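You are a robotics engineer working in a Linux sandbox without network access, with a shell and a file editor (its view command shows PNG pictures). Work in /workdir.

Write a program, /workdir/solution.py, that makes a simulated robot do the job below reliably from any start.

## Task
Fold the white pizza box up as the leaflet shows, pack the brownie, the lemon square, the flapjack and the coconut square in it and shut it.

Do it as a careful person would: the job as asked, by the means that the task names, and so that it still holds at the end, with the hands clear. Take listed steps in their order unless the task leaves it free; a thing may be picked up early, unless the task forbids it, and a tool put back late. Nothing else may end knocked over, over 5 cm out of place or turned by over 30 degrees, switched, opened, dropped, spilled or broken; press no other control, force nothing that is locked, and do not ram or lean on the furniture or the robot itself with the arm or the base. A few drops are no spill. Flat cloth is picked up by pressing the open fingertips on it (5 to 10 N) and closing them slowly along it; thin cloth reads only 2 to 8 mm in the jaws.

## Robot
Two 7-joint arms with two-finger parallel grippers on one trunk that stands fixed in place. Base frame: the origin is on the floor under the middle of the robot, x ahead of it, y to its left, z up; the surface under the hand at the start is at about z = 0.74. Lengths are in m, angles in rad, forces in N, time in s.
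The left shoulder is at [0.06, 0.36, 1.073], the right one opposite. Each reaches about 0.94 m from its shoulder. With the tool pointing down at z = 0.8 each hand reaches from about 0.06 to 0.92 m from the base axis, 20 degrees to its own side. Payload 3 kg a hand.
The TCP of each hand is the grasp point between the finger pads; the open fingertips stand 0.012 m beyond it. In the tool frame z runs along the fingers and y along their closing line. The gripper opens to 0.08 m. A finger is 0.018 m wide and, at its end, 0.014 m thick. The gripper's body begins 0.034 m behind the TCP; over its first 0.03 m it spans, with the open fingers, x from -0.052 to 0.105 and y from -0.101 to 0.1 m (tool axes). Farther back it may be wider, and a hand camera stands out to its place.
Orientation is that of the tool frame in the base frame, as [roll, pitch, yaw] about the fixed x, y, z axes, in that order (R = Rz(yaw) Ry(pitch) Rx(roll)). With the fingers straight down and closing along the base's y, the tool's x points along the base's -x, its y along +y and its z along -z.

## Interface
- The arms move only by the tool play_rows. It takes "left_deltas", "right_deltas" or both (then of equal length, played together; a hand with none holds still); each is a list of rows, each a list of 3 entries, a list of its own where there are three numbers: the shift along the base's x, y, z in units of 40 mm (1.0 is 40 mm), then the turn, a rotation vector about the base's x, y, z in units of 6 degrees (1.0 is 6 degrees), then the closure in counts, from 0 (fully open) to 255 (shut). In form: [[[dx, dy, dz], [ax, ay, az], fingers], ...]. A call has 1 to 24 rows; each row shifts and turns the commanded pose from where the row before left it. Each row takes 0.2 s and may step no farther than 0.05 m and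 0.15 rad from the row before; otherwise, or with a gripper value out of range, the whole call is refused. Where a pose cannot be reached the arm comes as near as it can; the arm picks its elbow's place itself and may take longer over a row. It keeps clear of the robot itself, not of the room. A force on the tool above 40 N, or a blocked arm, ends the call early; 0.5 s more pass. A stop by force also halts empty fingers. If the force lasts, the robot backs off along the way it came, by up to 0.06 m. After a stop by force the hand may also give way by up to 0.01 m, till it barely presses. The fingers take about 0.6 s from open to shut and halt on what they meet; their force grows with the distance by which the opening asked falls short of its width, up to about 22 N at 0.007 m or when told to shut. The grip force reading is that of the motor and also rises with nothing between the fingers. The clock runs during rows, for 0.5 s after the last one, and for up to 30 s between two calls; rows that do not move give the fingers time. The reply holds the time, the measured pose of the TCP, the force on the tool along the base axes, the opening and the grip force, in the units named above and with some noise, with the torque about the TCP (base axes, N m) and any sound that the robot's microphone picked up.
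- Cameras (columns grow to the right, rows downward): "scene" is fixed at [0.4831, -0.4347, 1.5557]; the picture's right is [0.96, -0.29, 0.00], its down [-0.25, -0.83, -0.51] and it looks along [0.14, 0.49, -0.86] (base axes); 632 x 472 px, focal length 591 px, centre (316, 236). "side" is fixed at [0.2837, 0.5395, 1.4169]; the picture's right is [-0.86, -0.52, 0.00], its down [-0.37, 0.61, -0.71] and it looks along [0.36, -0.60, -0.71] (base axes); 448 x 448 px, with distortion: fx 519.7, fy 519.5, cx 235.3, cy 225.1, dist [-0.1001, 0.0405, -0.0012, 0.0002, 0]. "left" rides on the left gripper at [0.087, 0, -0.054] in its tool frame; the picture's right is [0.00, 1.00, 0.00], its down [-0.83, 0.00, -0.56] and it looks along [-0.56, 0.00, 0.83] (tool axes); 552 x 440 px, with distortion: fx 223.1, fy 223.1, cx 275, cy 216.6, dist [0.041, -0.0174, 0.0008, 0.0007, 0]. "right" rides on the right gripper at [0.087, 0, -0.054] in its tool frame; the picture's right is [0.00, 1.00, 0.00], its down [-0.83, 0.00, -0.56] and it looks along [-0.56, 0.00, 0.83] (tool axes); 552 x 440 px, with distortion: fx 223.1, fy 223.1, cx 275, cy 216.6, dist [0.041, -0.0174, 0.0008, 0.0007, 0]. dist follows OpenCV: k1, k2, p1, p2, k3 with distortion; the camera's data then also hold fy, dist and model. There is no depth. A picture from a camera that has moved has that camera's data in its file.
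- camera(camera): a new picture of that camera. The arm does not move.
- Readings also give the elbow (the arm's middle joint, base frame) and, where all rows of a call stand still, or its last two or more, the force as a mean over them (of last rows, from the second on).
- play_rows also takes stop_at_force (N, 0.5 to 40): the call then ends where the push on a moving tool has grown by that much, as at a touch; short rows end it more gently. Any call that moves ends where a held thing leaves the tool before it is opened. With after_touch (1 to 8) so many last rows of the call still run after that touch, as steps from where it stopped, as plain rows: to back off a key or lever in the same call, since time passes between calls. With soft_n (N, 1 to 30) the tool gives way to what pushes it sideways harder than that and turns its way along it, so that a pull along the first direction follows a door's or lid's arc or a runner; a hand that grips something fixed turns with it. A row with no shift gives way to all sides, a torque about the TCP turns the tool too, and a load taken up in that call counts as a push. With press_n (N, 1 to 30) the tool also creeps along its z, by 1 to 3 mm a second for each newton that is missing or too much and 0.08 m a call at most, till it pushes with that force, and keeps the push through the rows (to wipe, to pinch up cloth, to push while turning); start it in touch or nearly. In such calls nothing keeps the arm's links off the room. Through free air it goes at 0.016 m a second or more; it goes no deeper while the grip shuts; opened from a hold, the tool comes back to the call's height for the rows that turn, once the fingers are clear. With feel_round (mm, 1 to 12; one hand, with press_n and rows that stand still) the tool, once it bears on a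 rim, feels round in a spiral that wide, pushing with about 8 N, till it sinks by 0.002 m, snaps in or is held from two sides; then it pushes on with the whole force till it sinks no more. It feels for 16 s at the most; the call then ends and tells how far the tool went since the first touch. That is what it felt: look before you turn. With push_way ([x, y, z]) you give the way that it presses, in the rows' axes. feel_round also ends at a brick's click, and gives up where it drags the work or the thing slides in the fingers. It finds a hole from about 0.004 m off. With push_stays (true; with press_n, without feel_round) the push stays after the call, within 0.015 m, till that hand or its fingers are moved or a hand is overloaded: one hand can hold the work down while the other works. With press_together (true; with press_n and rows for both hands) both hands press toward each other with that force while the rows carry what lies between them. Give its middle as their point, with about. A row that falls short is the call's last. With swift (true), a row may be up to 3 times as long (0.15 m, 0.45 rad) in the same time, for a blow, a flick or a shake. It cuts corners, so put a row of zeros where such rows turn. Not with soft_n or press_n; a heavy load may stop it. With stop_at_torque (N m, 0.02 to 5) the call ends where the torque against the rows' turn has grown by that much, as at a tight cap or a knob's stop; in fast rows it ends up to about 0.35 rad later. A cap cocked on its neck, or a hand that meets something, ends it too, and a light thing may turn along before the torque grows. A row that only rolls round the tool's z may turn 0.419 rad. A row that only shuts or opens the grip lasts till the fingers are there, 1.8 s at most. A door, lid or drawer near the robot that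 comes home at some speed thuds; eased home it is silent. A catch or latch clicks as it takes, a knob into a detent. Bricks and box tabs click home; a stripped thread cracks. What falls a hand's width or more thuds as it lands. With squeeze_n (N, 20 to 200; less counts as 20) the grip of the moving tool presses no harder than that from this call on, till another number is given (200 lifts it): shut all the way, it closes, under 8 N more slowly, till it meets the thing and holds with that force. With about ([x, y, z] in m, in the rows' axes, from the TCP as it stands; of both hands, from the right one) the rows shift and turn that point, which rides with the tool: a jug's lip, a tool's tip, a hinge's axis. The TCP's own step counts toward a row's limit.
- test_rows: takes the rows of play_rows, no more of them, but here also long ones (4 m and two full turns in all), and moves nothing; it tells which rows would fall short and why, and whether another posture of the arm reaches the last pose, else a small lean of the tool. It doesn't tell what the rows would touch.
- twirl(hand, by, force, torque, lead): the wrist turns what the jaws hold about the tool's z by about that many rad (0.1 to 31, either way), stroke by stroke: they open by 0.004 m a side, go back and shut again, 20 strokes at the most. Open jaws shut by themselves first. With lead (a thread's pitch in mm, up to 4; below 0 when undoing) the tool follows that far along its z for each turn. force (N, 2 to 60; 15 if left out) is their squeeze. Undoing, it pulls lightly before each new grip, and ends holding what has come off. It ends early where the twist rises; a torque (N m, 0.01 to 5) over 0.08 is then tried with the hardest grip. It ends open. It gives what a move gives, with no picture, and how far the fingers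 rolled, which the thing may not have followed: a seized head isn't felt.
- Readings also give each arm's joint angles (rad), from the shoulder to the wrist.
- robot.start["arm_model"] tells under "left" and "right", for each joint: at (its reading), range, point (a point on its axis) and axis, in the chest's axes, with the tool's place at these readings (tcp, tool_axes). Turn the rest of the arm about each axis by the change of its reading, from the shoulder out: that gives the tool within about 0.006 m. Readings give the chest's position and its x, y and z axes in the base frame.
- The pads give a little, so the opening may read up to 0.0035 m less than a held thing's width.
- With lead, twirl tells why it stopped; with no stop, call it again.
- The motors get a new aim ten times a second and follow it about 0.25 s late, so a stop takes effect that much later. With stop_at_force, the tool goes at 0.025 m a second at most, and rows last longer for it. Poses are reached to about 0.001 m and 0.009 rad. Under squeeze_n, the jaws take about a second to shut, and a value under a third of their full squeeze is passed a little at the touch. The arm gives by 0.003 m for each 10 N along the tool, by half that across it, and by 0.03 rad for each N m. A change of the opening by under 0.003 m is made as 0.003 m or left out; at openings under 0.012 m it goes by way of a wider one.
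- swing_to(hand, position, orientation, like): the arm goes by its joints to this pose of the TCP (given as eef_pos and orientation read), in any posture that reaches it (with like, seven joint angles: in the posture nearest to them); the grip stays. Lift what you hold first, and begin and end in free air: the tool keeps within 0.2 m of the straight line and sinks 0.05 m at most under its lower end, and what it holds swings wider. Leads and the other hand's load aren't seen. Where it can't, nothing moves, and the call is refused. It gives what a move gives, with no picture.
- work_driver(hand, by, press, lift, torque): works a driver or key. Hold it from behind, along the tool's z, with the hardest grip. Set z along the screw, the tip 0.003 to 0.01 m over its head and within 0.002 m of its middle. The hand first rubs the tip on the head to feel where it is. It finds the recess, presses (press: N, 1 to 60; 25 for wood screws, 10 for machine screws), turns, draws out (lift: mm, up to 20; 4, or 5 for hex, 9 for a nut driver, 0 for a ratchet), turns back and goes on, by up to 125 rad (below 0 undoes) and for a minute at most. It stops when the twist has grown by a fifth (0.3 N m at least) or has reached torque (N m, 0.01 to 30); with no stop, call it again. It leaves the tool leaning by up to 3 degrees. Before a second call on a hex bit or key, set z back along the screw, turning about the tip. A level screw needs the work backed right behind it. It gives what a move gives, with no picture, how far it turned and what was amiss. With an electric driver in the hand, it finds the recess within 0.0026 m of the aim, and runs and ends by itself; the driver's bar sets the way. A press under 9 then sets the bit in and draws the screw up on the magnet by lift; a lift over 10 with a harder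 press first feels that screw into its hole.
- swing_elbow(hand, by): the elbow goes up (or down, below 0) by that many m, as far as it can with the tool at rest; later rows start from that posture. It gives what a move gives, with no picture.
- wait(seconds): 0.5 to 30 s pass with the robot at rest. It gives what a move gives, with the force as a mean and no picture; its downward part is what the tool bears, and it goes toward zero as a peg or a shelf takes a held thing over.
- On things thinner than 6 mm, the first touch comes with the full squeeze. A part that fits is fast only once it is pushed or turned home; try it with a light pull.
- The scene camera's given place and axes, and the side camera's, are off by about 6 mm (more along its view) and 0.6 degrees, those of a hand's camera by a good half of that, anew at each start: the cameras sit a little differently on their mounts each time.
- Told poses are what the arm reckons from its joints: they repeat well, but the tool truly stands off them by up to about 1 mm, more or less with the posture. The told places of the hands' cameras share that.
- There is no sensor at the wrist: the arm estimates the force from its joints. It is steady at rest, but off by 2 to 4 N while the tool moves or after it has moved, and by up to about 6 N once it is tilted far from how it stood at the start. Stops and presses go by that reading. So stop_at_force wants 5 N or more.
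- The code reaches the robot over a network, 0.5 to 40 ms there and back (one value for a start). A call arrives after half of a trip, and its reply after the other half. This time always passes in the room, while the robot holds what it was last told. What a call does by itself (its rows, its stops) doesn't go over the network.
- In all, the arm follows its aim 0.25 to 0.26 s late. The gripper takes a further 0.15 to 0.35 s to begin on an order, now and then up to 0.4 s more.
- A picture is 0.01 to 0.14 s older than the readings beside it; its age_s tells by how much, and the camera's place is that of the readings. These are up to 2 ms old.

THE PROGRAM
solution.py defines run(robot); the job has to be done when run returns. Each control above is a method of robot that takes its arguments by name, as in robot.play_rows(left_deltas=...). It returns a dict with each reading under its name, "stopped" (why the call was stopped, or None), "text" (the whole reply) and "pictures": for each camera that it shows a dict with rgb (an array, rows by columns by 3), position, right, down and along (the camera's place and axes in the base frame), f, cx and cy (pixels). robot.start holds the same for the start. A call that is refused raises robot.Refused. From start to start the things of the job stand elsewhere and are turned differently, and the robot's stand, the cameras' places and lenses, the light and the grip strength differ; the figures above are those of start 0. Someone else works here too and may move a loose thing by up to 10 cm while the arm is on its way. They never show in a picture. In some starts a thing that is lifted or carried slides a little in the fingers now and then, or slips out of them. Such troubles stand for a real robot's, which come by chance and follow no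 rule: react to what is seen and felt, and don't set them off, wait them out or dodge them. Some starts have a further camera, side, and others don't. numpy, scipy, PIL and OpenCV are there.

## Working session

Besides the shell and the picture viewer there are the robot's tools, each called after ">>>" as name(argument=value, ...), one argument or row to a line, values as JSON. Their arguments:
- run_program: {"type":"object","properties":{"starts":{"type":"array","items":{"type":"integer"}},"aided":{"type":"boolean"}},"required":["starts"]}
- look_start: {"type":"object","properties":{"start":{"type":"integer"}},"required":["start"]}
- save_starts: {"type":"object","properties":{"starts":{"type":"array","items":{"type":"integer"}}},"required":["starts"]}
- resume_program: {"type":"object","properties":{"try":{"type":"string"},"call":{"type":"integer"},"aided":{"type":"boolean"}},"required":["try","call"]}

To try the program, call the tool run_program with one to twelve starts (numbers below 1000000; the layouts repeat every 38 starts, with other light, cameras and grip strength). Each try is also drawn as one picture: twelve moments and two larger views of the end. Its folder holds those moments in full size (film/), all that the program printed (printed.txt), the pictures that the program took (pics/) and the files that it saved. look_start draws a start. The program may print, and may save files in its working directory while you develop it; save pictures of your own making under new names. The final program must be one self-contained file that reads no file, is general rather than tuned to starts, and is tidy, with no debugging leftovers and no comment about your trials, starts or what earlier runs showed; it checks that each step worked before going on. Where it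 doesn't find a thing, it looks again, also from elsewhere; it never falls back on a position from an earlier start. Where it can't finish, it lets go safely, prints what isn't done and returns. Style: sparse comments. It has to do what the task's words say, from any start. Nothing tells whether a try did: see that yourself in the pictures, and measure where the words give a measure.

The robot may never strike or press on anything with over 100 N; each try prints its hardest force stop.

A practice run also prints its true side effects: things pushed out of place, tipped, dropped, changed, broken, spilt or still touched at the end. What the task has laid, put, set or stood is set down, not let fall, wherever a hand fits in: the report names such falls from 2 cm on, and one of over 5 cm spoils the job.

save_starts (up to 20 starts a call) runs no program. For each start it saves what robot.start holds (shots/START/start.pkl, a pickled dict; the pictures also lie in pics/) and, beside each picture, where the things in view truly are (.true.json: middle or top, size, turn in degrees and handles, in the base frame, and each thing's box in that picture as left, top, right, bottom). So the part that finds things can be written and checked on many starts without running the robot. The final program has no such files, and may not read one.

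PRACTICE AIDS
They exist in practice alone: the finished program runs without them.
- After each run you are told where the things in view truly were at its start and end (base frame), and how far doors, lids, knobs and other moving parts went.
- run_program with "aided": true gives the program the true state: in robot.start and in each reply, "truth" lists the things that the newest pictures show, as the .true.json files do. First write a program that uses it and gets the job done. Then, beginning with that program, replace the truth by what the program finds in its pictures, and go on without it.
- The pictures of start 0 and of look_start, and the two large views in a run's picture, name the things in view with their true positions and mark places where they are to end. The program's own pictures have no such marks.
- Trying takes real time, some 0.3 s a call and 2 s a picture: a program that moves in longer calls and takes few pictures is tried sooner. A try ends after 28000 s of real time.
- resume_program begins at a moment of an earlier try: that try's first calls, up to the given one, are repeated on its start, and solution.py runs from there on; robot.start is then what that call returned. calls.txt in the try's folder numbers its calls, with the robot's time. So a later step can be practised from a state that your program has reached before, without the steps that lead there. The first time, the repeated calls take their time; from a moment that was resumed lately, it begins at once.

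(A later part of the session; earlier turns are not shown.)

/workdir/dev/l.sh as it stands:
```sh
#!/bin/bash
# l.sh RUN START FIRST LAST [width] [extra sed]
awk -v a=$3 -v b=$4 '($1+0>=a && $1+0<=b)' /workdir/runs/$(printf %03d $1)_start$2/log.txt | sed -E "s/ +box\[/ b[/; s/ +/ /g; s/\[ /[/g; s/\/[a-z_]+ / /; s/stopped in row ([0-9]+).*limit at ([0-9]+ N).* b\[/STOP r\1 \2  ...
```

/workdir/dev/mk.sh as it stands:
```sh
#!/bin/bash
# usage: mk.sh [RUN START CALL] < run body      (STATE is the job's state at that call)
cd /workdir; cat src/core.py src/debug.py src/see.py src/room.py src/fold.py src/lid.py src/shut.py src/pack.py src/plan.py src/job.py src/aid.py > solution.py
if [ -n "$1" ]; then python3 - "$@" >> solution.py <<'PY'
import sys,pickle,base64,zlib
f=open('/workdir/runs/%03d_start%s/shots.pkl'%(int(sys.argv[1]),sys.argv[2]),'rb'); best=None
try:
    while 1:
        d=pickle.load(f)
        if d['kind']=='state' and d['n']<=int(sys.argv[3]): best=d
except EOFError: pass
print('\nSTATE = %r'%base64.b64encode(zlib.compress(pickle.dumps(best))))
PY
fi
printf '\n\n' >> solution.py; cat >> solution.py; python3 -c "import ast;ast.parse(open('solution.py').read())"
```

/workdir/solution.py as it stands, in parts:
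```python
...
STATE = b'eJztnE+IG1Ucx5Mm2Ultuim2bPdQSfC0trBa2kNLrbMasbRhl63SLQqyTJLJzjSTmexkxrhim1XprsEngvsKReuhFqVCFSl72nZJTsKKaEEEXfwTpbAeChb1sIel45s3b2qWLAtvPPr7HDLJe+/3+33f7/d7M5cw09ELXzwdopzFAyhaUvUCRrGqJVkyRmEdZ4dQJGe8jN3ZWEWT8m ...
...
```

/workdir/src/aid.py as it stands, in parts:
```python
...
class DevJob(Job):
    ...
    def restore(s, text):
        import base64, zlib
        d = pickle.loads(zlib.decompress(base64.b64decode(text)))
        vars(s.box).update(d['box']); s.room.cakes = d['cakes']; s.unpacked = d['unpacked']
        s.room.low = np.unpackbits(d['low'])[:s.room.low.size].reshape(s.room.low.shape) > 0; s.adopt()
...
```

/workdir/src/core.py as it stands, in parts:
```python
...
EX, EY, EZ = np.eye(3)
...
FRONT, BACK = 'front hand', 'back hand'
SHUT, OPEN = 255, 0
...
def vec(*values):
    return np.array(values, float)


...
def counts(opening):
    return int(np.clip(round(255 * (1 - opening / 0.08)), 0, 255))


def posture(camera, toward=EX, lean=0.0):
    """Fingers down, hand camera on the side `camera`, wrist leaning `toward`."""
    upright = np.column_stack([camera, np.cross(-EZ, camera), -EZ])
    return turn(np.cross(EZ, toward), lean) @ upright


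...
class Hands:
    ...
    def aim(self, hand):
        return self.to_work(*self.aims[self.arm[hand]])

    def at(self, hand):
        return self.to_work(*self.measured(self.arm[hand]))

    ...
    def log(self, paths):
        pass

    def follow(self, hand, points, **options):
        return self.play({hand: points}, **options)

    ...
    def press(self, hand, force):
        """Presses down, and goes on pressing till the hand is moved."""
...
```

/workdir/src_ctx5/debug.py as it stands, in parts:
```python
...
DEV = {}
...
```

```bash
cd /workdir && cat > /tmp/b1.py <<'EOF'
def wall_pose(z, lean, opening, grip=None):
    return vec(0, 0.0882 - opening / 2, z), posture(-EX, EY, lean), counts(opening) if grip is None else grip
def pushing(h, grip, f, n=3):
    h.follow(FRONT, [(h.aim(FRONT)[0], None, grip)]*n, press_n=f, push_way=[0,0,-1], push_stays=True)
@guarded
def run(j):
    j.restore(STATE)
    h=j.hands
    DEV['digits']=1
    h.follow(FRONT, [wall_pose(0.019, 10, 0.027)]*2+[wall_pose(0.011, 8, 0.027)]*2)
    h.follow(BACK, [(vec(*h.at(BACK)[0][:2], 0.06),)], step=0.01, free=True)
    h.follow(FRONT, [wall_pose(0.007, 5, 0.019)]*2)
    h.follow(FRONT, [wall_pose(0.006, 2, 0.012, SHUT)]*2)
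    h.follow(FRONT, [wall_pose(0.006, 0, 0.010, SHUT)]*3)
    for k in range(2):
        h.follow(FRONT, [wall_pose(0.004, 0, 0.010, counts(0.014))]*3)
        h.press(FRONT, 28)
        h.follow(FRONT, [wall_pose(0.007, 0, 0.010, counts(0.014))]*2, free=False)
        h.follow(FRONT, [wall_pose(0.008, 0, 0.010, SHUT)]*3)
        h.press(FRONT, 30)
        if h.clicks>=2: return
        pushing(h, counts(0.012), 30)
        if h.clicks>=2: return
EOF
dev/mk.sh 58 2 84 < /tmp/b1.py
```

```text
(no output)
```

>>> resume_program(
  try="058_start2",
  call=84,
  aided=true,
)

```text
start 2: the program ran to its end; ended at 171 s after 17 calls; force stops 0; side effects: bake box roll is still touched; picture: runs/062_start2/film.png
truly, at the start (base frame, m): white pizza box middle [0.686, 0.015, 0.741], turned -168.0 degrees; brownie middle [0.896, 0.128, 0.759], turned -95.0 degrees; white pizza box inside top [0.687, 0.013, 0.743], turned -168.0 degrees; lemon square middle [0.89, 0.046, 0.759], turned -92.0 degrees; flapjack middle [0.885, -0.036, 0.759], turned -97.0 degrees; coconut square middle [0.879, -0.118, 0.759], turned -93.0 degrees; blue lolly stick middle [0.663, 0.327, 0.797], turned -90.0 degrees; white pizza box inner wall middle [0.653, 0.177, 0.741], turned to 0.0 degrees (shut 90.0, open 0.0); white pizza box right front ear middle [0.561, 0.104, 0.741], turned to -0.0 degrees (shut 90.0, open 0.0); white pizza box wall top middle [0.659, 0.15, 0.741], turned to -0.0 degrees (shut 90.0, open 0.0); purple lolly stick middle [0.738, 0.327, 0.797], turned -90.0 degrees; white pizza box front wall middle [0.664, 0.123, 0.741], turned to -0.0 degrees (shut 90.0, open 0.0); orange lolly stick middle [0.663, 0.403, 0.797], turned -90.0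 degrees; white pizza box right back ear middle [0.605, -0.114, 0.741], turned to 0.0 degrees (shut 90.0, open 0.0); white pizza box right lid wing middle [0.637, -0.219, 0.741], turned to 0.0 degrees (shut 90.0, open 0.0); stick holder middle [0.738, 0.365, 0.769], turned -90.0 degrees
truly, at the end (base frame, m): white pizza box middle [0.658, -0.012, 0.741], turned -172.0 degrees; brownie middle [0.896, 0.128, 0.759], turned -95.0 degrees; white pizza box inside top [0.658, -0.013, 0.743], turned -172.0 degrees; lemon square middle [0.89, 0.046, 0.759], turned -92.0 degrees; flapjack middle [0.885, -0.036, 0.759], turned -97.0 degrees; coconut square middle [0.879, -0.118, 0.759], turned -93.0 degrees; white pizza box front wall middle [0.646, 0.074, 0.766], turned to 90.2 degrees (shut 90.0, open 0.0); white pizza box inner wall middle [0.647, 0.067, 0.768], turned to 108.3 degrees (shut 90.0, open 0.0); white pizza box wall top middle [0.646, 0.071, 0.791], turned to 69.5 degrees (shut 90.0, open 0.0); white pizza box right front ear middle [0.594, 0.063, 0.766], turned to 89.8 degrees (shut 90.0, open 0.0); white pizza box left front ear middle [0.698, 0.079, 0.766], turned to 89.8 degrees (shut 90.0, open 0.0); white pizza box right back ear middle [0.616, -0.104, 0.766], turned to 85.4 degrees (shut 90.0, open 0.0); white pizza box back wall middle [0.674, -0.121, 0.742], turned to 0.0 degrees (shut 90.0, open 0.0); white pizza box left back ear middle [0.725, -0.086, 0.766], turned to 89.8 degrees (shut 90.0, open 0.0); white pizza box right side middle [0.577, -0.024, 0.766], turned to 88.3 degrees (shut 90.0, open 0.0); white pizza box left side middle [0.74, 0.0, 0.766], turned to 88.3 degrees (shut 90.0, open 0.0)
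truly, parts that move: white pizza box inner wall turns from 90 (shut) to 0 (open) degrees: 0 at the start, 0 to 130.1 on the way, 108.3 at the end; white pizza box right front ear turns from 90 (shut) to 0 (open) degrees: -0 at the start, -0 to 92.8 on the way, 89.8 at the end; white pizza box wall top turns from 90 (shut) to 0 (open) degrees: -0 at the start, -0 to 70 on the way, 69.5 at the end; white pizza box front wall turns from 90 (shut) to 0 (open) degrees: -0 at the start, -0 to 90.6 on the way, 90.2 at the end; white pizza box right back ear turns from 90 (shut) to 0 (open) degrees: 0 at the start, 0 to 91.2 on the way, 85.4 at the end; white pizza box right lid wing turns from 90 (shut) to 0 (open) degrees: 0 at the start, 0 to 0 on the way, 0 at the end; white pizza box left front ear turns from 90 (shut) to 0 (open) degrees: 90.5 at the start, 89.6 to 90.5 on the way, 89.8 at the end; white pizza box left back ear turns from 90 (shut) to 0 (open) degrees: 95 at the start, 89.8 to 95 on the way, 89.8 at the end
```

```bash
cd /workdir && dev/l.sh 62 2 1 40 200 's/[bf]E[NF]=[0-9.]* //g; s/\(b z[^)]*\)//; s/side.=[0-9.]* //g'
```

```text
1 149s F[-0.6 73.8 11.2] e[-0.6 -0.9 0.2] F[-1.1 -2.8 2.8] o27.7  b[1 -3 1] -173 t0 front=90.6 inner=130.1 top=24.3 
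2 151s B[-3.1 -84.4 60. ] e[-0. -0. -0.] F[1.6 1. -0.7] o79.8 (f z11.0 F[-3 -1 4]) b[-1 1 2] -174 t0 front=89.8 inner=129.7 top=22.7 
3 152s F[0.8 78.5 10. ] e[0.8 -0.2 3. ] F[-1.7 -0.7 8.6] o21.7  b[0 1 5] -174 t2 front=90.5 inner=128.1 top=32.7 back=-1.6 
4 154s F[1.1 82.8 8.9] e[1.1 0.6 2.9] F[-2.4 -0.6 8.6] o15.2  b[3 2 4] -173 t2 front=90.5 inner=125.7 top=44.5 back=-1.8 
5 156s F[1.2 84.4 7.8] e[1.2 1.2 1.8] F[-1. 1. 8.1] o8.7  b[4 1 2] -172 t0 front=90.6 inner=121.5 top=57.7 
6 157s F[1.6 83.1 7.8] e[1.6 -0.1 3.8] F[-2.7 0.8 11.5] o14.1  b[4 1 1] -172 t0 front=90.5 inner=118.1 top=56.8 
7 158s press F[1.6 82.4 6.5] e[3.8 -2.3 2.5] F[-3. -1.5 25.1] o14.1  b[4 1 1] -172 t0 front=90.4 inner=105.6 top=68.9 
8 159s F[-0.2 84. 7.9] e[-0.2 0.8 0.9] F[-1.4 -1.3 -0.7] o14.8  b[3 3 2] -172 t0 front=89.8 inner=112.9 top=59.6 
9 160s F[0.2 84.7 9.3] e[0.2 1.5 1.3] F[-0.9 -1. -1.3] o9.1  b[4 2 2] -172 t0 front=90.5 inner=119.4 top=60.1 
10 162s press F[0. 84.8 7.5] e[4.1 -1.2 -0.5] F[-0.7 -0.6 24.8] o9.1  b[4 2 2] -172 t0 front=90.5 inner=119.0 top=60.5 
11 163s pushing F[0.1 83.7 6.3] e[4.2 -2.3 15.3] F[-3.2 1.2 30. ] o12.2  b[3 1 1] -172 t0 front=90.5 inner=108.0 top=69.3 
12 164s F[1. 82.9 7.3] e[1. -0.3 3.3] F[-3.7 0.5 10.1] o15.2  b[5 2 1] -172 t0 front=90.5 inner=109.1 top=63.8 
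13 165s press F[1.1 82.8 6.5] e[3.4 -2. 2.5] F[-2.6 -0.1 25.4] o14.1  b[5 2 1] -172 t0 front=90.0 inner=103.4 top=70.0 
14 167s F[-0. 84.8 7.6] e[-0. 1.6 0.6] F[-2. -0.2 0.2] o14.8  b[4 4 1] -172 t0 front=89.7 inner=110.6 top=62.3 
15 168s F[0. 84.9 8.6] e[0. 1.7 0.6] F[-1.7 0. -0.7] o9.1  b[4 2 2] -172 t0 front=90.4 inner=117.4 top=62.2 
16 170s press F[0.2 84.4 7.5] e[4.2 -1.6 -0.5] F[-1.3 -0.5 24.4] o9.1  b[3 1 2] -172 t0 front=90.4 inner=117.2 top=62.4 
17 171s pushing F[0.1 84.3 6.5] e[4.1 -1.7 15.5] F[-3.7 1.2 29.7] o12.2  b[3 1 1] -172 t0 front=90.2 inner=108.3 top=69.5 
```

```bash
cd /workdir
cat > /tmp/b1.py <<'EOF'
def wall_pose(z, lean, opening, grip=None):
    return vec(0, 0.0882 - opening / 2, z), posture(-EX, EY, lean), counts(opening) if grip is None else grip
def pushing(h, grip, f, n=3):
    h.follow(FRONT, [(h.aim(FRONT)[0], None, grip)]*n, press_n=f, push_way=[0,0,-1], push_stays=True)
@guarded
def run(j):
    j.restore(STATE)
    h=j.hands
    DEV['digits']=1
    h.follow(FRONT, [wall_pose(0.019, 10, 0.027)]*2+[wall_pose(0.011, 8, 0.027)]*2)
    h.follow(BACK, [(vec(*h.at(BACK)[0][:2], 0.06),)], step=0.01, free=True)
    h.follow(FRONT, [wall_pose(0.007, 5, 0.019)]*2)
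    h.follow(FRONT, [wall_pose(0.006, 2, 0.012, SHUT)]*2)
    h.follow(FRONT, [wall_pose(0.006, 0, 0.010, SHUT)]*3)
    for k in range(2):
        h.follow(FRONT, [wall_pose(0.004, 0, 0.017)]*3)
        h.follow(FRONT, [wall_pose(0.000, 0, 0.023)]*3)
        h.press(FRONT, 30)
        h.follow(FRONT, [wall_pose(0.008, 0, 0.023)]*2)
        h.follow(FRONT, [wall_pose(0.008, 0, 0.016)]*3)
        h.follow(FRONT, [wall_pose(0.008, 0, 0.010, SHUT)]*3)
        h.follow(FRONT, [wall_pose(0.008, 0, 0.010, SHUT)]*3)
        h.press(FRONT, 30)
        if h.clicks>=2: return
        pushing(h, counts(0.012), 30)
        if h.clicks>=2: return
EOF
dev/mk.sh 58 2 84 < /tmp/b1.py
```

```text
(no output)
```

>>> resume_program(
  try="058_start2",
  call=84,
  aided=true,
)

```text
start 2: the program ran to its end; ended at 177 s after 23 calls; force stops 0; side effects: bake box roll is still touched; picture: runs/063_start2/film.png
truly, at the start (base frame, m): white pizza box middle [0.686, 0.015, 0.741], turned -168.0 degrees; brownie middle [0.896, 0.128, 0.759], turned -95.0 degrees; white pizza box inside top [0.687, 0.013, 0.743], turned -168.0 degrees; lemon square middle [0.89, 0.046, 0.759], turned -92.0 degrees; flapjack middle [0.885, -0.036, 0.759], turned -97.0 degrees; coconut square middle [0.879, -0.118, 0.759], turned -93.0 degrees; blue lolly stick middle [0.663, 0.327, 0.797], turned -90.0 degrees; white pizza box inner wall middle [0.653, 0.177, 0.741], turned to 0.0 degrees (shut 90.0, open 0.0); white pizza box right front ear middle [0.561, 0.104, 0.741], turned to -0.0 degrees (shut 90.0, open 0.0); white pizza box wall top middle [0.659, 0.15, 0.741], turned to -0.0 degrees (shut 90.0, open 0.0); purple lolly stick middle [0.738, 0.327, 0.797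], turned -90.0 degrees; white pizza box front wall middle [0.664, 0.123, 0.741], turned to -0.0 degrees (shut 90.0, open 0.0); orange lolly stick middle [0.663, 0.403, 0.797], turned -90.0 degrees; white pizza box right back ear middle [0.605, -0.114, 0.741], turned to 0.0 degrees (shut 90.0, open 0.0); white pizza box right lid wing middle [0.637, -0.219, 0.741], turned to 0.0 degrees (shut 90.0, open 0.0); stick holder middle [0.738, 0.365, 0.769], turned -90.0 degrees
truly, at the end (base frame, m): white pizza box middle [0.658, -0.013, 0.741], turned -172.0 degrees; brownie middle [0.896, 0.128, 0.759], turned -95.0 degrees; white pizza box inside top [0.659, -0.015, 0.743], turned -172.0 degrees; lemon square middle [0.89, 0.046, 0.759], turned -92.0 degrees; flapjack middle [0.885, -0.036, 0.759], turned -97.0 degrees; coconut square middle [0.879, -0.118, 0.759], turned -93.0 degrees; white pizza box front wall middle [0.646, 0.073, 0.766], turned to 89.9 degrees (shut 90.0, open 0.0); white pizza box inner wall middle [0.647, 0.065, 0.768], turned to 107.8 degrees (shut 90.0, open 0.0); white pizza box wall top middle [0.646, 0.069, 0.791], turned to 69.9 degrees (shut 90.0, open 0.0); white pizza box right front ear middle [0.594, 0.062, 0.766], turned to 89.6 degrees (shut 90.0, open 0.0); white pizza box left front ear middle [0.699, 0.077, 0.766], turned to 89.6 degrees (shut 90.0, open 0.0); white pizza box right back ear middle [0.616, -0.105, 0.766], turned to 87.4 degrees (shut 90.0, open 0.0); white pizza box back wall middle [0.674, -0.123, 0.741], turned to -0.0 degrees (shut 90.0, open 0.0); white pizza box left back ear middle [0.725, -0.088, 0.766], turned to 89.7 degrees (shut 90.0, open 0.0); white pizza box right side middle [0.577, -0.025,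 0.766], turned to 88.3 degrees (shut 90.0, open 0.0); white pizza box left side middle [0.74, -0.001, 0.766], turned to 88.3 degrees (shut 90.0, open 0.0)
truly, parts that move: white pizza box inner wall turns from 90 (shut) to 0 (open) degrees: 0 at the start, 0 to 130.3 on the way, 107.8 at the end; white pizza box right front ear turns from 90 (shut) to 0 (open) degrees: -0 at the start, -0 to 92.8 on the way, 89.6 at the end; white pizza box wall top turns from 90 (shut) to 0 (open) degrees: -0 at the start, -0 to 75.6 on the way, 69.9 at the end; white pizza box front wall turns from 90 (shut) to 0 (open) degrees: -0 at the start, -0 to 90.7 on the way, 89.9 at the end; white pizza box right back ear turns from 90 (shut) to 0 (open) degrees: 0 at the start, 0 to 91.2 on the way, 87.4 at the end; white pizza box right lid wing turns from 90 (shut) to 0 (open) degrees: 0 at the start, 0 to 0 on the way, 0 at the end; white pizza box left front ear turns from 90 (shut) to 0 (open) degrees: 90.5 at the start, 89.5 to 91.2 on the way, 89.6 at the end; white pizza box left back ear turns from 90 (shut) to 0 (open) degrees: 95 at the start, 89.7 to 95.1 on the way, 89.7 at the end
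```

```bash
cd /workdir && ls runs | tail -2; dev/l.sh $(ls runs | tail -1 | cut -d_ -f1 | sed 's/^0*//') 2 1 40 200 's/[bf]E[NF]=[0-9.]* //g; s/\(b z[^)]*\)//; s/side.=[0-9.]* //g'
```

```text
062_start2
063_start2
1 149s F[-0.3 73.7 10.8] e[-0.3 -1. -0.2] F[-1.2 -3.6 3.2] o28.1  b[1 -3 1] -173 t0 front=90.7 inner=130.3 top=24.8 
2 151s B[-2.8 -83.9 60. ] e[-0. -0. -0.] F[1.6 1.1 -0.9] o79.8 (f z10.9 F[-3 -1 4]) b[-1 0 1] -175 t0 front=90.3 inner=129.9 top=23.5 
3 152s F[0.9 78.1 10. ] e[0.9 -0.6 3. ] F[-2.6 -0.5 9.6] o22.8  b[0 1 3] -174 t1 front=90.5 inner=129.2 top=29.8 back=-1.1 
4 153s F[0.9 82.7 8.9] e[0.9 0.5 2.9] F[-1.1 0.8 8.3] o15.6  b[2 2 4] -173 t2 front=90.5 inner=125.6 top=44.1 back=-2.1 
5 155s F[1.2 84.2 7.8] e[1.2 1. 1.8] F[-2.3 1.2 6.8] o8.7  b[4 1 2] -172 t0 front=90.6 inner=121.8 top=57.4 back=-0.8 
6 156s F[2.3 81.1 7.7] e[2.3 1.4 3.7] F[1.2 3.3 10.6] o17.1  b[5 -1 1] -172 t0 front=90.6 inner=115.7 top=57.7 
7 157s F[2.6 78.4 7. ] e[2.6 1.7 7. ] F[-2.6 5.9 15.7] o23.6  b[6 -2 1] -172 t0 front=90.6 inner=102.8 top=64.6 
8 158s press F[3. 77.4 5.9] e[4.8 -0.6 5.9] F[-2. 3.6 28.7] o23.2  b[6 -2 1] -172 t0 front=90.5 inner=91.7 top=75.5 
9 159s F[-0.3 78.3 8.8] e[-0.3 1.6 0.8] F[-1.3 0.1 -1.8] o23.6  b[3 1 2] -172 t0 inner=102.7 front=88.8 top=59.0 
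10 161s F[-0.1 81.9 8.7] e[0. 0. 0.] F[-1.3 0.2 -0.4] o14.4  stopped in row 3 (left hand): the held thing left the tool; the commanded pose is now the measured one b[3 1 2] -172 t0 front=89.9 inner=11
11 162s F[0.1 83.1 8.3] e[0.1 -0.1 0.3] F[-1.5 0.4 -0.8] o8.7  b[4 0 2] -172 t0 front=90.5 inner=119.8 top=59.6 
12 164s F[0.2 83.1 8.3] e[0.2 -0.1 0.3] F[-1.7 0.2 -1. ] o9.1  b[4 0 2] -172 t0 front=90.5 inner=119.8 top=59.6 
13 165s press F[0.5 83. 7.7] e[4.6 -3. -0.3] F[-1.7 0.8 24.3] o9.1  b[4 0 2] -172 t1 front=90.5 inner=119.0 top=60.5 back=-0.8 
14 166s pushing F[0.4 81.2 6.4] e[4.5 -4.9 15.2] F[-1.6 -0.1 28.1] o14.4  b[4 0 1] -172 t0 front=90.6 inner=104.2 top=69.3 
15 167s F[1.2 78.4 6.9] e[1.2 -1.3 2.9] F[-1. 1.7 9.3] o17.9  b[5 -2 1] -172 t0 front=90.5 inner=104.6 top=66.9 
16 168s F[1.8 77.1 6.3] e[1.8 0.4 6.3] F[-3.7 5.6 16.4] o22.8  b[5 -3 1] -172 t0 front=90.6 inner=93.3 top=73.8 
17 169s press F[1.9 76.8 6. ] e[3.7 -1.1 6. ] F[-3.1 5.6 27.7] o22.8  b[5 -3 1] -172 t0 front=90.5 inner=91.5 top=75.6 
18 170s F[-0.2 76.8 9. ] e[-0.2 0.1 1. ] F[-1.2 1.6 -0.8] o23.6  b[3 0 2] -172 t0 inner=99.5 front=88.7 top=62.2 
19 172s F[-0.2 79.7 8.6] e[0. 0. 0.] F[-1.3 1. -1.1] o14.4  stopped in row 3 (left hand): the held thing left the tool; the commanded pose is now the measured one b[4 -1 2] -172 t0 front=89.7 inner=11
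20 173s F[0.1 83.1 8. ] e[0.1 -0.1 0. ] F[-1.6 0.2 -1.2] o9.1  b[4 0 2] -172 t0 front=90.4 inner=117.1 top=62.5 
21 174s F[0.1 83. 8.1] e[0.1 -0.2 0.1] F[-1.7 0.2 -1.3] o9.1  b[4 0 2] -172 t0 front=90.4 inner=117.1 top=62.5 
22 176s press F[-0.4 83. 7.6] e[3.7 -3.1 -0.4] F[-2.7 0.4 26.3] o9.1  b[3 0 2] -172 t0 front=90.4 inner=116.8 top=62.9 back=-0.7 
23 177s pushing F[-0.1 82.7 6.5] e[4. -3.3 15.4] F[-4. 1.8 30. ] o12.2  b[3 0 1] -172 t0 front=89.9 inner=107.8 top=69.9 
```

```bash
cd /workdir && cat > /tmp/b1.py <<'EOF'
def wall_pose(z, lean, opening, grip=None):
    return vec(0, 0.0882 - opening / 2, z), posture(-EX, EY, lean), counts(opening) if grip is None else grip
def pushing(h, grip, f, n=3):
    h.follow(FRONT, [(h.aim(FRONT)[0], None, grip)]*n, press_n=f, push_way=[0,0,-1], push_stays=True)
@guarded
def run(j):
    j.restore(STATE)
    h=j.hands
    DEV['digits']=1
    h.follow(FRONT, [wall_pose(0.019, 10, 0.028)]*2+[wall_pose(0.011, 8, 0.028)]*2)
    h.follow(BACK, [(vec(*h.at(BACK)[0][:2], 0.06),)], step=0.01, free=True)
    h.follow(FRONT, [wall_pose(0.008, 5, 0.020)]*2)
    h.follow(FRONT, [wall_pose(0.007, 2, 0.012, SHUT)]*2)
    h.follow(FRONT, [wall_pose(0.007, 0, 0.010, SHUT)]*3)
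    for ask in (0.0086, 0.0092, 0.008):
        h.follow(FRONT, [wall_pose(0.004, 0, 0.010, counts(0.013))]*4+[wall_pose(-0.003, 0, 0.010, counts(0.013))]*2)
        h.follow(FRONT, [wall_pose(0.001, 0, 0.010, counts(0.013))]*2+[wall_pose(0.001, 0, 0.010, counts(ask))]*4)
        h.press(FRONT, 30)
        if h.clicks>=2: return
        h.press(FRONT, 30)
        if h.clicks>=2: return
EOF
dev/mk.sh 58 2 84 < /tmp/b1.py; cat > dev/ll.sh <<'EOF'
#!/bin/bash
# last run's log, compact
d=$(ls /workdir/runs | sort -n | tail -1); r=$((10#${d%%_*})); s=${d##*start}
/workdir/dev/l.sh $r $s ${1:-1} ${2:-999} ${3:-200} "${4:-s/[bf]E[NF]=[0-9.]* //g; s/\(b z[^)]*\)//; s/side.=[0-9.]* //g}"; grep -E '^# .*(EXC|TROUBLE)' /workdir/runs/$d/log.txt | cut -c1-250
EOF
chmod +x dev/ll.sh
```

```text
(no output)
```

>>> resume_program(
  try="058_start2",
  call=84,
  aided=true,
)

```text
start 2: the program ran to its end; ended at 165 s after 12 calls; force stops 0; side effects: bake box front is still touched; bake box inner is still touched; bake box roll is still touched; picture: runs/064_start2/film.png
truly, at the start (base frame, m): white pizza box middle [0.686, 0.015, 0.741], turned -168.0 degrees; brownie middle [0.896, 0.128, 0.759], turned -95.0 degrees; white pizza box inside top [0.687, 0.013, 0.743], turned -168.0 degrees; lemon square middle [0.89, 0.046, 0.759], turned -92.0 degrees; flapjack middle [0.885, -0.036, 0.759], turned -97.0 degrees; coconut square middle [0.879, -0.118, 0.759], turned -93.0 degrees; blue lolly stick middle [0.663, 0.327, 0.797], turned -90.0 degrees; white pizza box inner wall middle [0.653, 0.177, 0.741], turned to 0.0 degrees (shut 90.0, open 0.0); white pizza box right front ear middle [0.561, 0.104, 0.741], turned to -0.0 degrees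 (shut 90.0, open 0.0); white pizza box wall top middle [0.659, 0.15, 0.741], turned to -0.0 degrees (shut 90.0, open 0.0); purple lolly stick middle [0.738, 0.327, 0.797], turned -90.0 degrees; white pizza box front wall middle [0.664, 0.123, 0.741], turned to -0.0 degrees (shut 90.0, open 0.0); orange lolly stick middle [0.663, 0.403, 0.797], turned -90.0 degrees; white pizza box right back ear middle [0.605, -0.114, 0.741], turned to 0.0 degrees (shut 90.0, open 0.0); white pizza box right lid wing middle [0.637, -0.219, 0.741], turned to 0.0 degrees (shut 90.0, open 0.0); stick holder middle [0.738, 0.365, 0.769], turned -90.0 degrees
truly, at the end (base frame, m): white pizza box middle [0.66, -0.013, 0.743], turned -172.0 degrees; brownie middle [0.896, 0.128, 0.759], turned -95.0 degrees; white pizza box inside top [0.66, -0.015, 0.745], turned -172.0 degrees; lemon square middle [0.89, 0.046, 0.759], turned -92.0 degrees; flapjack middle [0.885, -0.036, 0.759], turned -97.0 degrees; coconut square middle [0.879, -0.118, 0.759], turned -93.0 degrees; white pizza box front wall middle [0.648, 0.073, 0.766], turned to 90.0 degrees (shut 90.0, open 0.0); white pizza box inner wall middle [0.648, 0.066, 0.767], turned to 99.0 degrees (shut 90.0, open 0.0); white pizza box wall top middle [0.648, 0.07, 0.79], turned to 80.8 degrees (shut 90.0, open 0.0); white pizza box right front ear middle [0.596, 0.062, 0.766], turned to 89.6 degrees (shut 90.0, open 0.0); white pizza box left front ear middle [0.7, 0.078, 0.766], turned to 89.6 degrees (shut 90.0, open 0.0); white pizza box right back ear middle [0.618, -0.103, 0.77], turned to 89.5 degrees (shut 90.0, open 0.0); white pizza box back wall middle [0.676, -0.123, 0.745], turned to -1.6 degrees (shut 90.0, open 0.0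); white pizza box left back ear middle [0.727, -0.087, 0.77], turned to 90.1 degrees (shut 90.0, open 0.0); white pizza box right side middle [0.579, -0.024, 0.767], turned to 88.8 degrees (shut 90.0, open 0.0); white pizza box left side middle [0.741, -0.001, 0.767], turned to 88.8 degrees (shut 90.0, open 0.0)
truly, parts that move: white pizza box inner wall turns from 90 (shut) to 0 (open) degrees: 0 at the start, 0 to 130.5 on the way, 99 at the end; white pizza box right front ear turns from 90 (shut) to 0 (open) degrees: -0 at the start, -0 to 92.8 on the way, 89.6 at the end; white pizza box wall top turns from 90 (shut) to 0 (open) degrees: -0 at the start, -0 to 80.8 on the way, 80.8 at the end; white pizza box front wall turns from 90 (shut) to 0 (open) degrees: -0 at the start, -0 to 90.6 on the way, 90 at the end; white pizza box right back ear turns from 90 (shut) to 0 (open) degrees: 0 at the start, 0 to 91.2 on the way, 89.5 at the end; white pizza box right lid wing turns from 90 (shut) to 0 (open) degrees: 0 at the start, 0 to 0 on the way, 0 at the end; white pizza box left front ear turns from 90 (shut) to 0 (open) degrees: 90.5 at the start, 89.6 to 90.5 on the way, 89.6 at the end; white pizza box left back ear turns from 90 (shut) to 0 (open) degrees: 95 at the start, 90.1 to 95.1 on the way, 90.1 at the end
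```

```bash
cd /workdir && dev/ll.sh 5; dev/mk.sh 58 25 84 < /tmp/b1.py
```

```text
5 154s F[1.4 84.6 7.9] e[1.4 1.4 0.9] F[-1. 2. 5.5] o9.1  b[6 2 2] -172 t0 front=90.6 inner=122.4 top=56.5 
6 156s F[2.1 82.7 6.7] e[2.1 -0.5 9.7] F[-7.1 4. 22.2] o13.3  b[5 1 1] -172 t0 front=90.6 inner=107.2 top=68.5 
7 158s F[2. 83.2 6.8] e[2. 0. 5.8] F[-1.5 0.8 14.7] o10.6  b[5 1 2] -172 t0 front=90.0 inner=109.7 top=68.8 
8 159s press F[2.2 83.2 6.6] e[4.2 -1.4 5.6] F[-3.4 1.2 29. ] o10.6  b[5 1 2] -172 t0 front=89.9 inner=108.9 top=69.4 
9 160s press F[2.3 83.1 6.6] e[4.4 -1.6 16.5] F[-2.9 3. 31.1] o10.6  b[5 1 2] -172 t0 front=89.9 inner=108.8 top=69.5 
10 162s F[1.9 82.6 6.7] e[1.9 -0.6 9.7] F[-4. 1.6 18.5] o12.9  b[5 1 1] -172 t0 front=90.5 inner=107.8 top=68.8 
11 164s F[1.8 82.7 6.7] e[1.8 -0.5 5.7] F[-2.6 -0.2 11.7] o9.9  b[5 0 2] -172 t0 front=90.0 inner=110.5 top=69.0 
12 165s press F[2.1 82.8 5.4] e[4.5 -2. 4.4] F[-2.3 0.4 27.7] o10.3  {'heard': 'click, click'} b[5 0 3] -172 t1 front=90.0 inner=99.0 top=80.8 back=-1.6 
```

>>> resume_program(
  try="058_start25",
  call=84,
  aided=true,
)

```text
start 25: the program ran to its end; ended at 170 s after 13 calls; force stops 0; side effects: bake box front is still touched; bake box inner is still touched; bake box roll is still touched; picture: runs/065_start25/film.png
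truly, at the start (base frame, m): white pizza box middle [0.617, -0.068, 0.742], turned -167.0 degrees; brownie middle [0.788, 0.06, 0.759], turned -83.0 degrees; white pizza box inside top [0.617, -0.069, 0.743], turned -167.0 degrees; lemon square middle [0.8, -0.021, 0.759], turned -79.0 degrees; flapjack middle [0.813, -0.102, 0.759], turned -84.0 degrees; coconut square middle [0.825, -0.183, 0.759], turned -81.0 degrees; blue lolly stick middle [0.613, 0.227, 0.797], turned -90.0 degrees; purple lolly stick middle [0.688, 0.227, 0.797], turned -90.0 degrees; white pizza box right lid wing middle [0.571, -0.303, 0.741], turned to 0.0 degrees (shut 90.0, open 0.0); orange lolly stick middle [0.613, 0.303, 0.797], turned -90.0 degrees; white pizza box inner wall middle [0.581, 0.094, 0.742], turned to 0.0 degrees (shut 90.0, open 0.0); white pizza box wall top middle [0.586, 0.067, 0.742], turned to 0.0 degrees (shut 90.0, open 0.0); white pizza box lid flap middle [0.686, -0.377, 0.741], turned to -0.0 degrees (shut 90.0, open 0.0); white pizza box lid middle [0.664, -0.279, 0.741], turned to 0.1 degrees (shut 90.0, open 0.0); white pizza box front wall middle [0.592, 0.041, 0.742], turned to 0.0 degrees (shut 90.0, open 0.0); yellow lolly stick middle [0.688, 0.303, 0.797], turned -90.0 degrees
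truly, at the end (base frame, m): white pizza box middle [0.591, -0.117, 0.742], turned -179.0 degrees; brownie middle [0.788, 0.06, 0.759], turned -83.0 degrees; white pizza box inside top [0.591, -0.119, 0.744], turned -179.0 degrees; lemon square middle [0.8, -0.021, 0.759], turned -79.0 degrees; flapjack middle [0.813, -0.102, 0.759], turned -84.0 degrees; coconut square middle [0.825, -0.183, 0.759], turned -81.0 degrees; white pizza box front wall middle [0.589, -0.03, 0.766], turned to 89.5 degrees (shut 90.0, open 0.0); white pizza box inner wall middle [0.589, -0.037, 0.766], turned to 93.0 degrees (shut 90.0, open 0.0); white pizza box wall top middle [0.589, -0.033, 0.79], turned to 86.2 degrees (shut 90.0, open 0.0); white pizza box left front ear middle [0.642, -0.032, 0.766], turned to 89.6 degrees (shut 90.0, open 0.0); white pizza box right front ear middle [0.537, -0.034, 0.766], turned to 89.6 degrees (shut 90.0, open 0.0); white pizza box right back ear middle [0.537, -0.204, 0.768], turned to 83.6 degrees (shut 90.0, open 0.0); white pizza box left back ear middle [0.647, -0.198, 0.768], turned to 91.3 degrees (shut 90.0, open 0.0); white pizza box back wall middle [0.593, -0.228, 0.743], turned to -1.0 degrees (shut 90.0, open 0.0); white pizza box left side middle [0.673, -0.115, 0.767], turned to 88.9 degrees (shut 90.0, open 0.0); white pizza box right side middle [0.509, -0.118, 0.767], turned to 88.9 degrees (shut 90.0, open 0.0)
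truly, parts that move: white pizza box right lid wing turns from 90 (shut) to 0 (open) degrees: 0 at the start, 0 to 0.3 on the way, 0.3 at the end; white pizza box inner wall turns from 90 (shut) to 0 (open) degrees: 0 at the start, 0 to 98.9 on the way, 93 at the end; white pizza box wall top turns from 90 (shut) to 0 (open) degrees: 0 at the start, 0 to 92.7 on the way, 86.2 at the end; white pizza box lid flap turns from 90 (shut) to 0 (open) degrees: -0 at the start, -0 to -0 on the way, 0 at the end; white pizza box lid turns from 90 (shut) to 0 (open) degrees: 0.1 at the start, -0 to 0.3 on the way, 0.1 at the end; white pizza box front wall turns from 90 (shut) to 0 (open) degrees: 0 at the start, -0.1 to 90.3 on the way, 89.5 at the end; white pizza box right back ear turns from 90 (shut) to 0 (open) degrees: -0 at the start, -0 to 166.6 on the way, 83.6 at the end; white pizza box left lid wing turns from 90 (shut) to 0 (open) degrees: 0 at the start, 0 to 0.3 on the way, 0.3 at the end
```

```bash
cd /workdir && dev/ll.sh
```

```text
1 153s F[0.1 74.8 10.2] e[0.1 0.6 -0.8] F[1.4 -2.4 2.5] o28.7  b[-2 -2 1] 179 t0 front=88.6 inner=66.0 top=91.4 
2 154s B[-2.1 -83.7 64.4] e[-0. -0. -0.] F[-0.7 0.3 -0.4] o79.8 (f z9.0 F[0 2 1]) b[-4 2 1] 179 t0 inner=61.7 front=88.5 top=92.7 
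3 155s F[0.5 79.2 7.9] e[0.5 1. -0.1] F[0.4 -2.2 2.8] o22.9  b[-2 3 1] 180 t0 inner=70.1 front=88.7 top=91.2 
4 157s F[0.8 83.1 8.2] e[0.8 0.9 1.2] F[0.3 0.7 8.4] o19.1  b[-2 5 1] -180 t0 inner=85.1 front=88.7 top=81.3 
5 158s F[1.1 84. 8.4] e[1.1 0.8 1.4] F[1.6 -1.4 4.3] o17.4  b[-1 5 1] -180 t0 inner=93.3 front=89.6 top=75.5 
6 160s F[2. 83.7 6.1] e[2. 0.5 9.1] F[-2.8 2.9 20.1] o16.8  b[-1 4 1] -180 t0 front=89.4 inner=96.4 top=74.1 
7 162s F[1.9 84.1 6.2] e[1.9 0.9 5.2] F[1.4 0.1 12.1] o15.7  b[-1 4 1] -180 t0 front=89.1 inner=98.0 top=73.5 
8 163s press F[2. 84.2 6.2] e[4.2 -0.8 5.2] F[-0.6 3.4 28. ] o15.4  b[-1 4 1] -180 t0 front=89.1 inner=98.5 top=73.3 
9 164s press F[2.1 84.3 6.1] e[4.6 -0.8 16.4] F[3.2 0.9 26.5] o15.4  b[-1 4 1] -180 t0 front=89.1 inner=98.9 top=73.1 
10 166s F[0.4 85.1 5.4] e[0. 0. 0.] F[0.7 0.8 -1.3] o13.0  stopped in row 5 (left hand): the held thing left the tool; the commanded pose is now the measured one {'heard': 'click, click'} b[-1 3 2] -1
11 167s F[1.4 82.8 5.1] e[1.4 -0.4 8.1] F[-3.5 5.4 14.9] o13.9  b[-1 2 1] -179 t0 inner=97.3 front=90.3 top=81.7 
12 169s F[1.5 82.6 5.2] e[1.5 -0.6 4.2] F[-0.2 2.4 7.7] o10.7  b[0 0 2] -179 t0 front=89.5 inner=97.3 top=81.8 
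13 170s press F[1.8 82.4 4.6] e[4.6 -2.9 3.6] F[-0.8 1. 26. ] o11.0  b[0 0 2] -179 t1 front=89.5 inner=93.0 top=86.2 back=-1.0 
```

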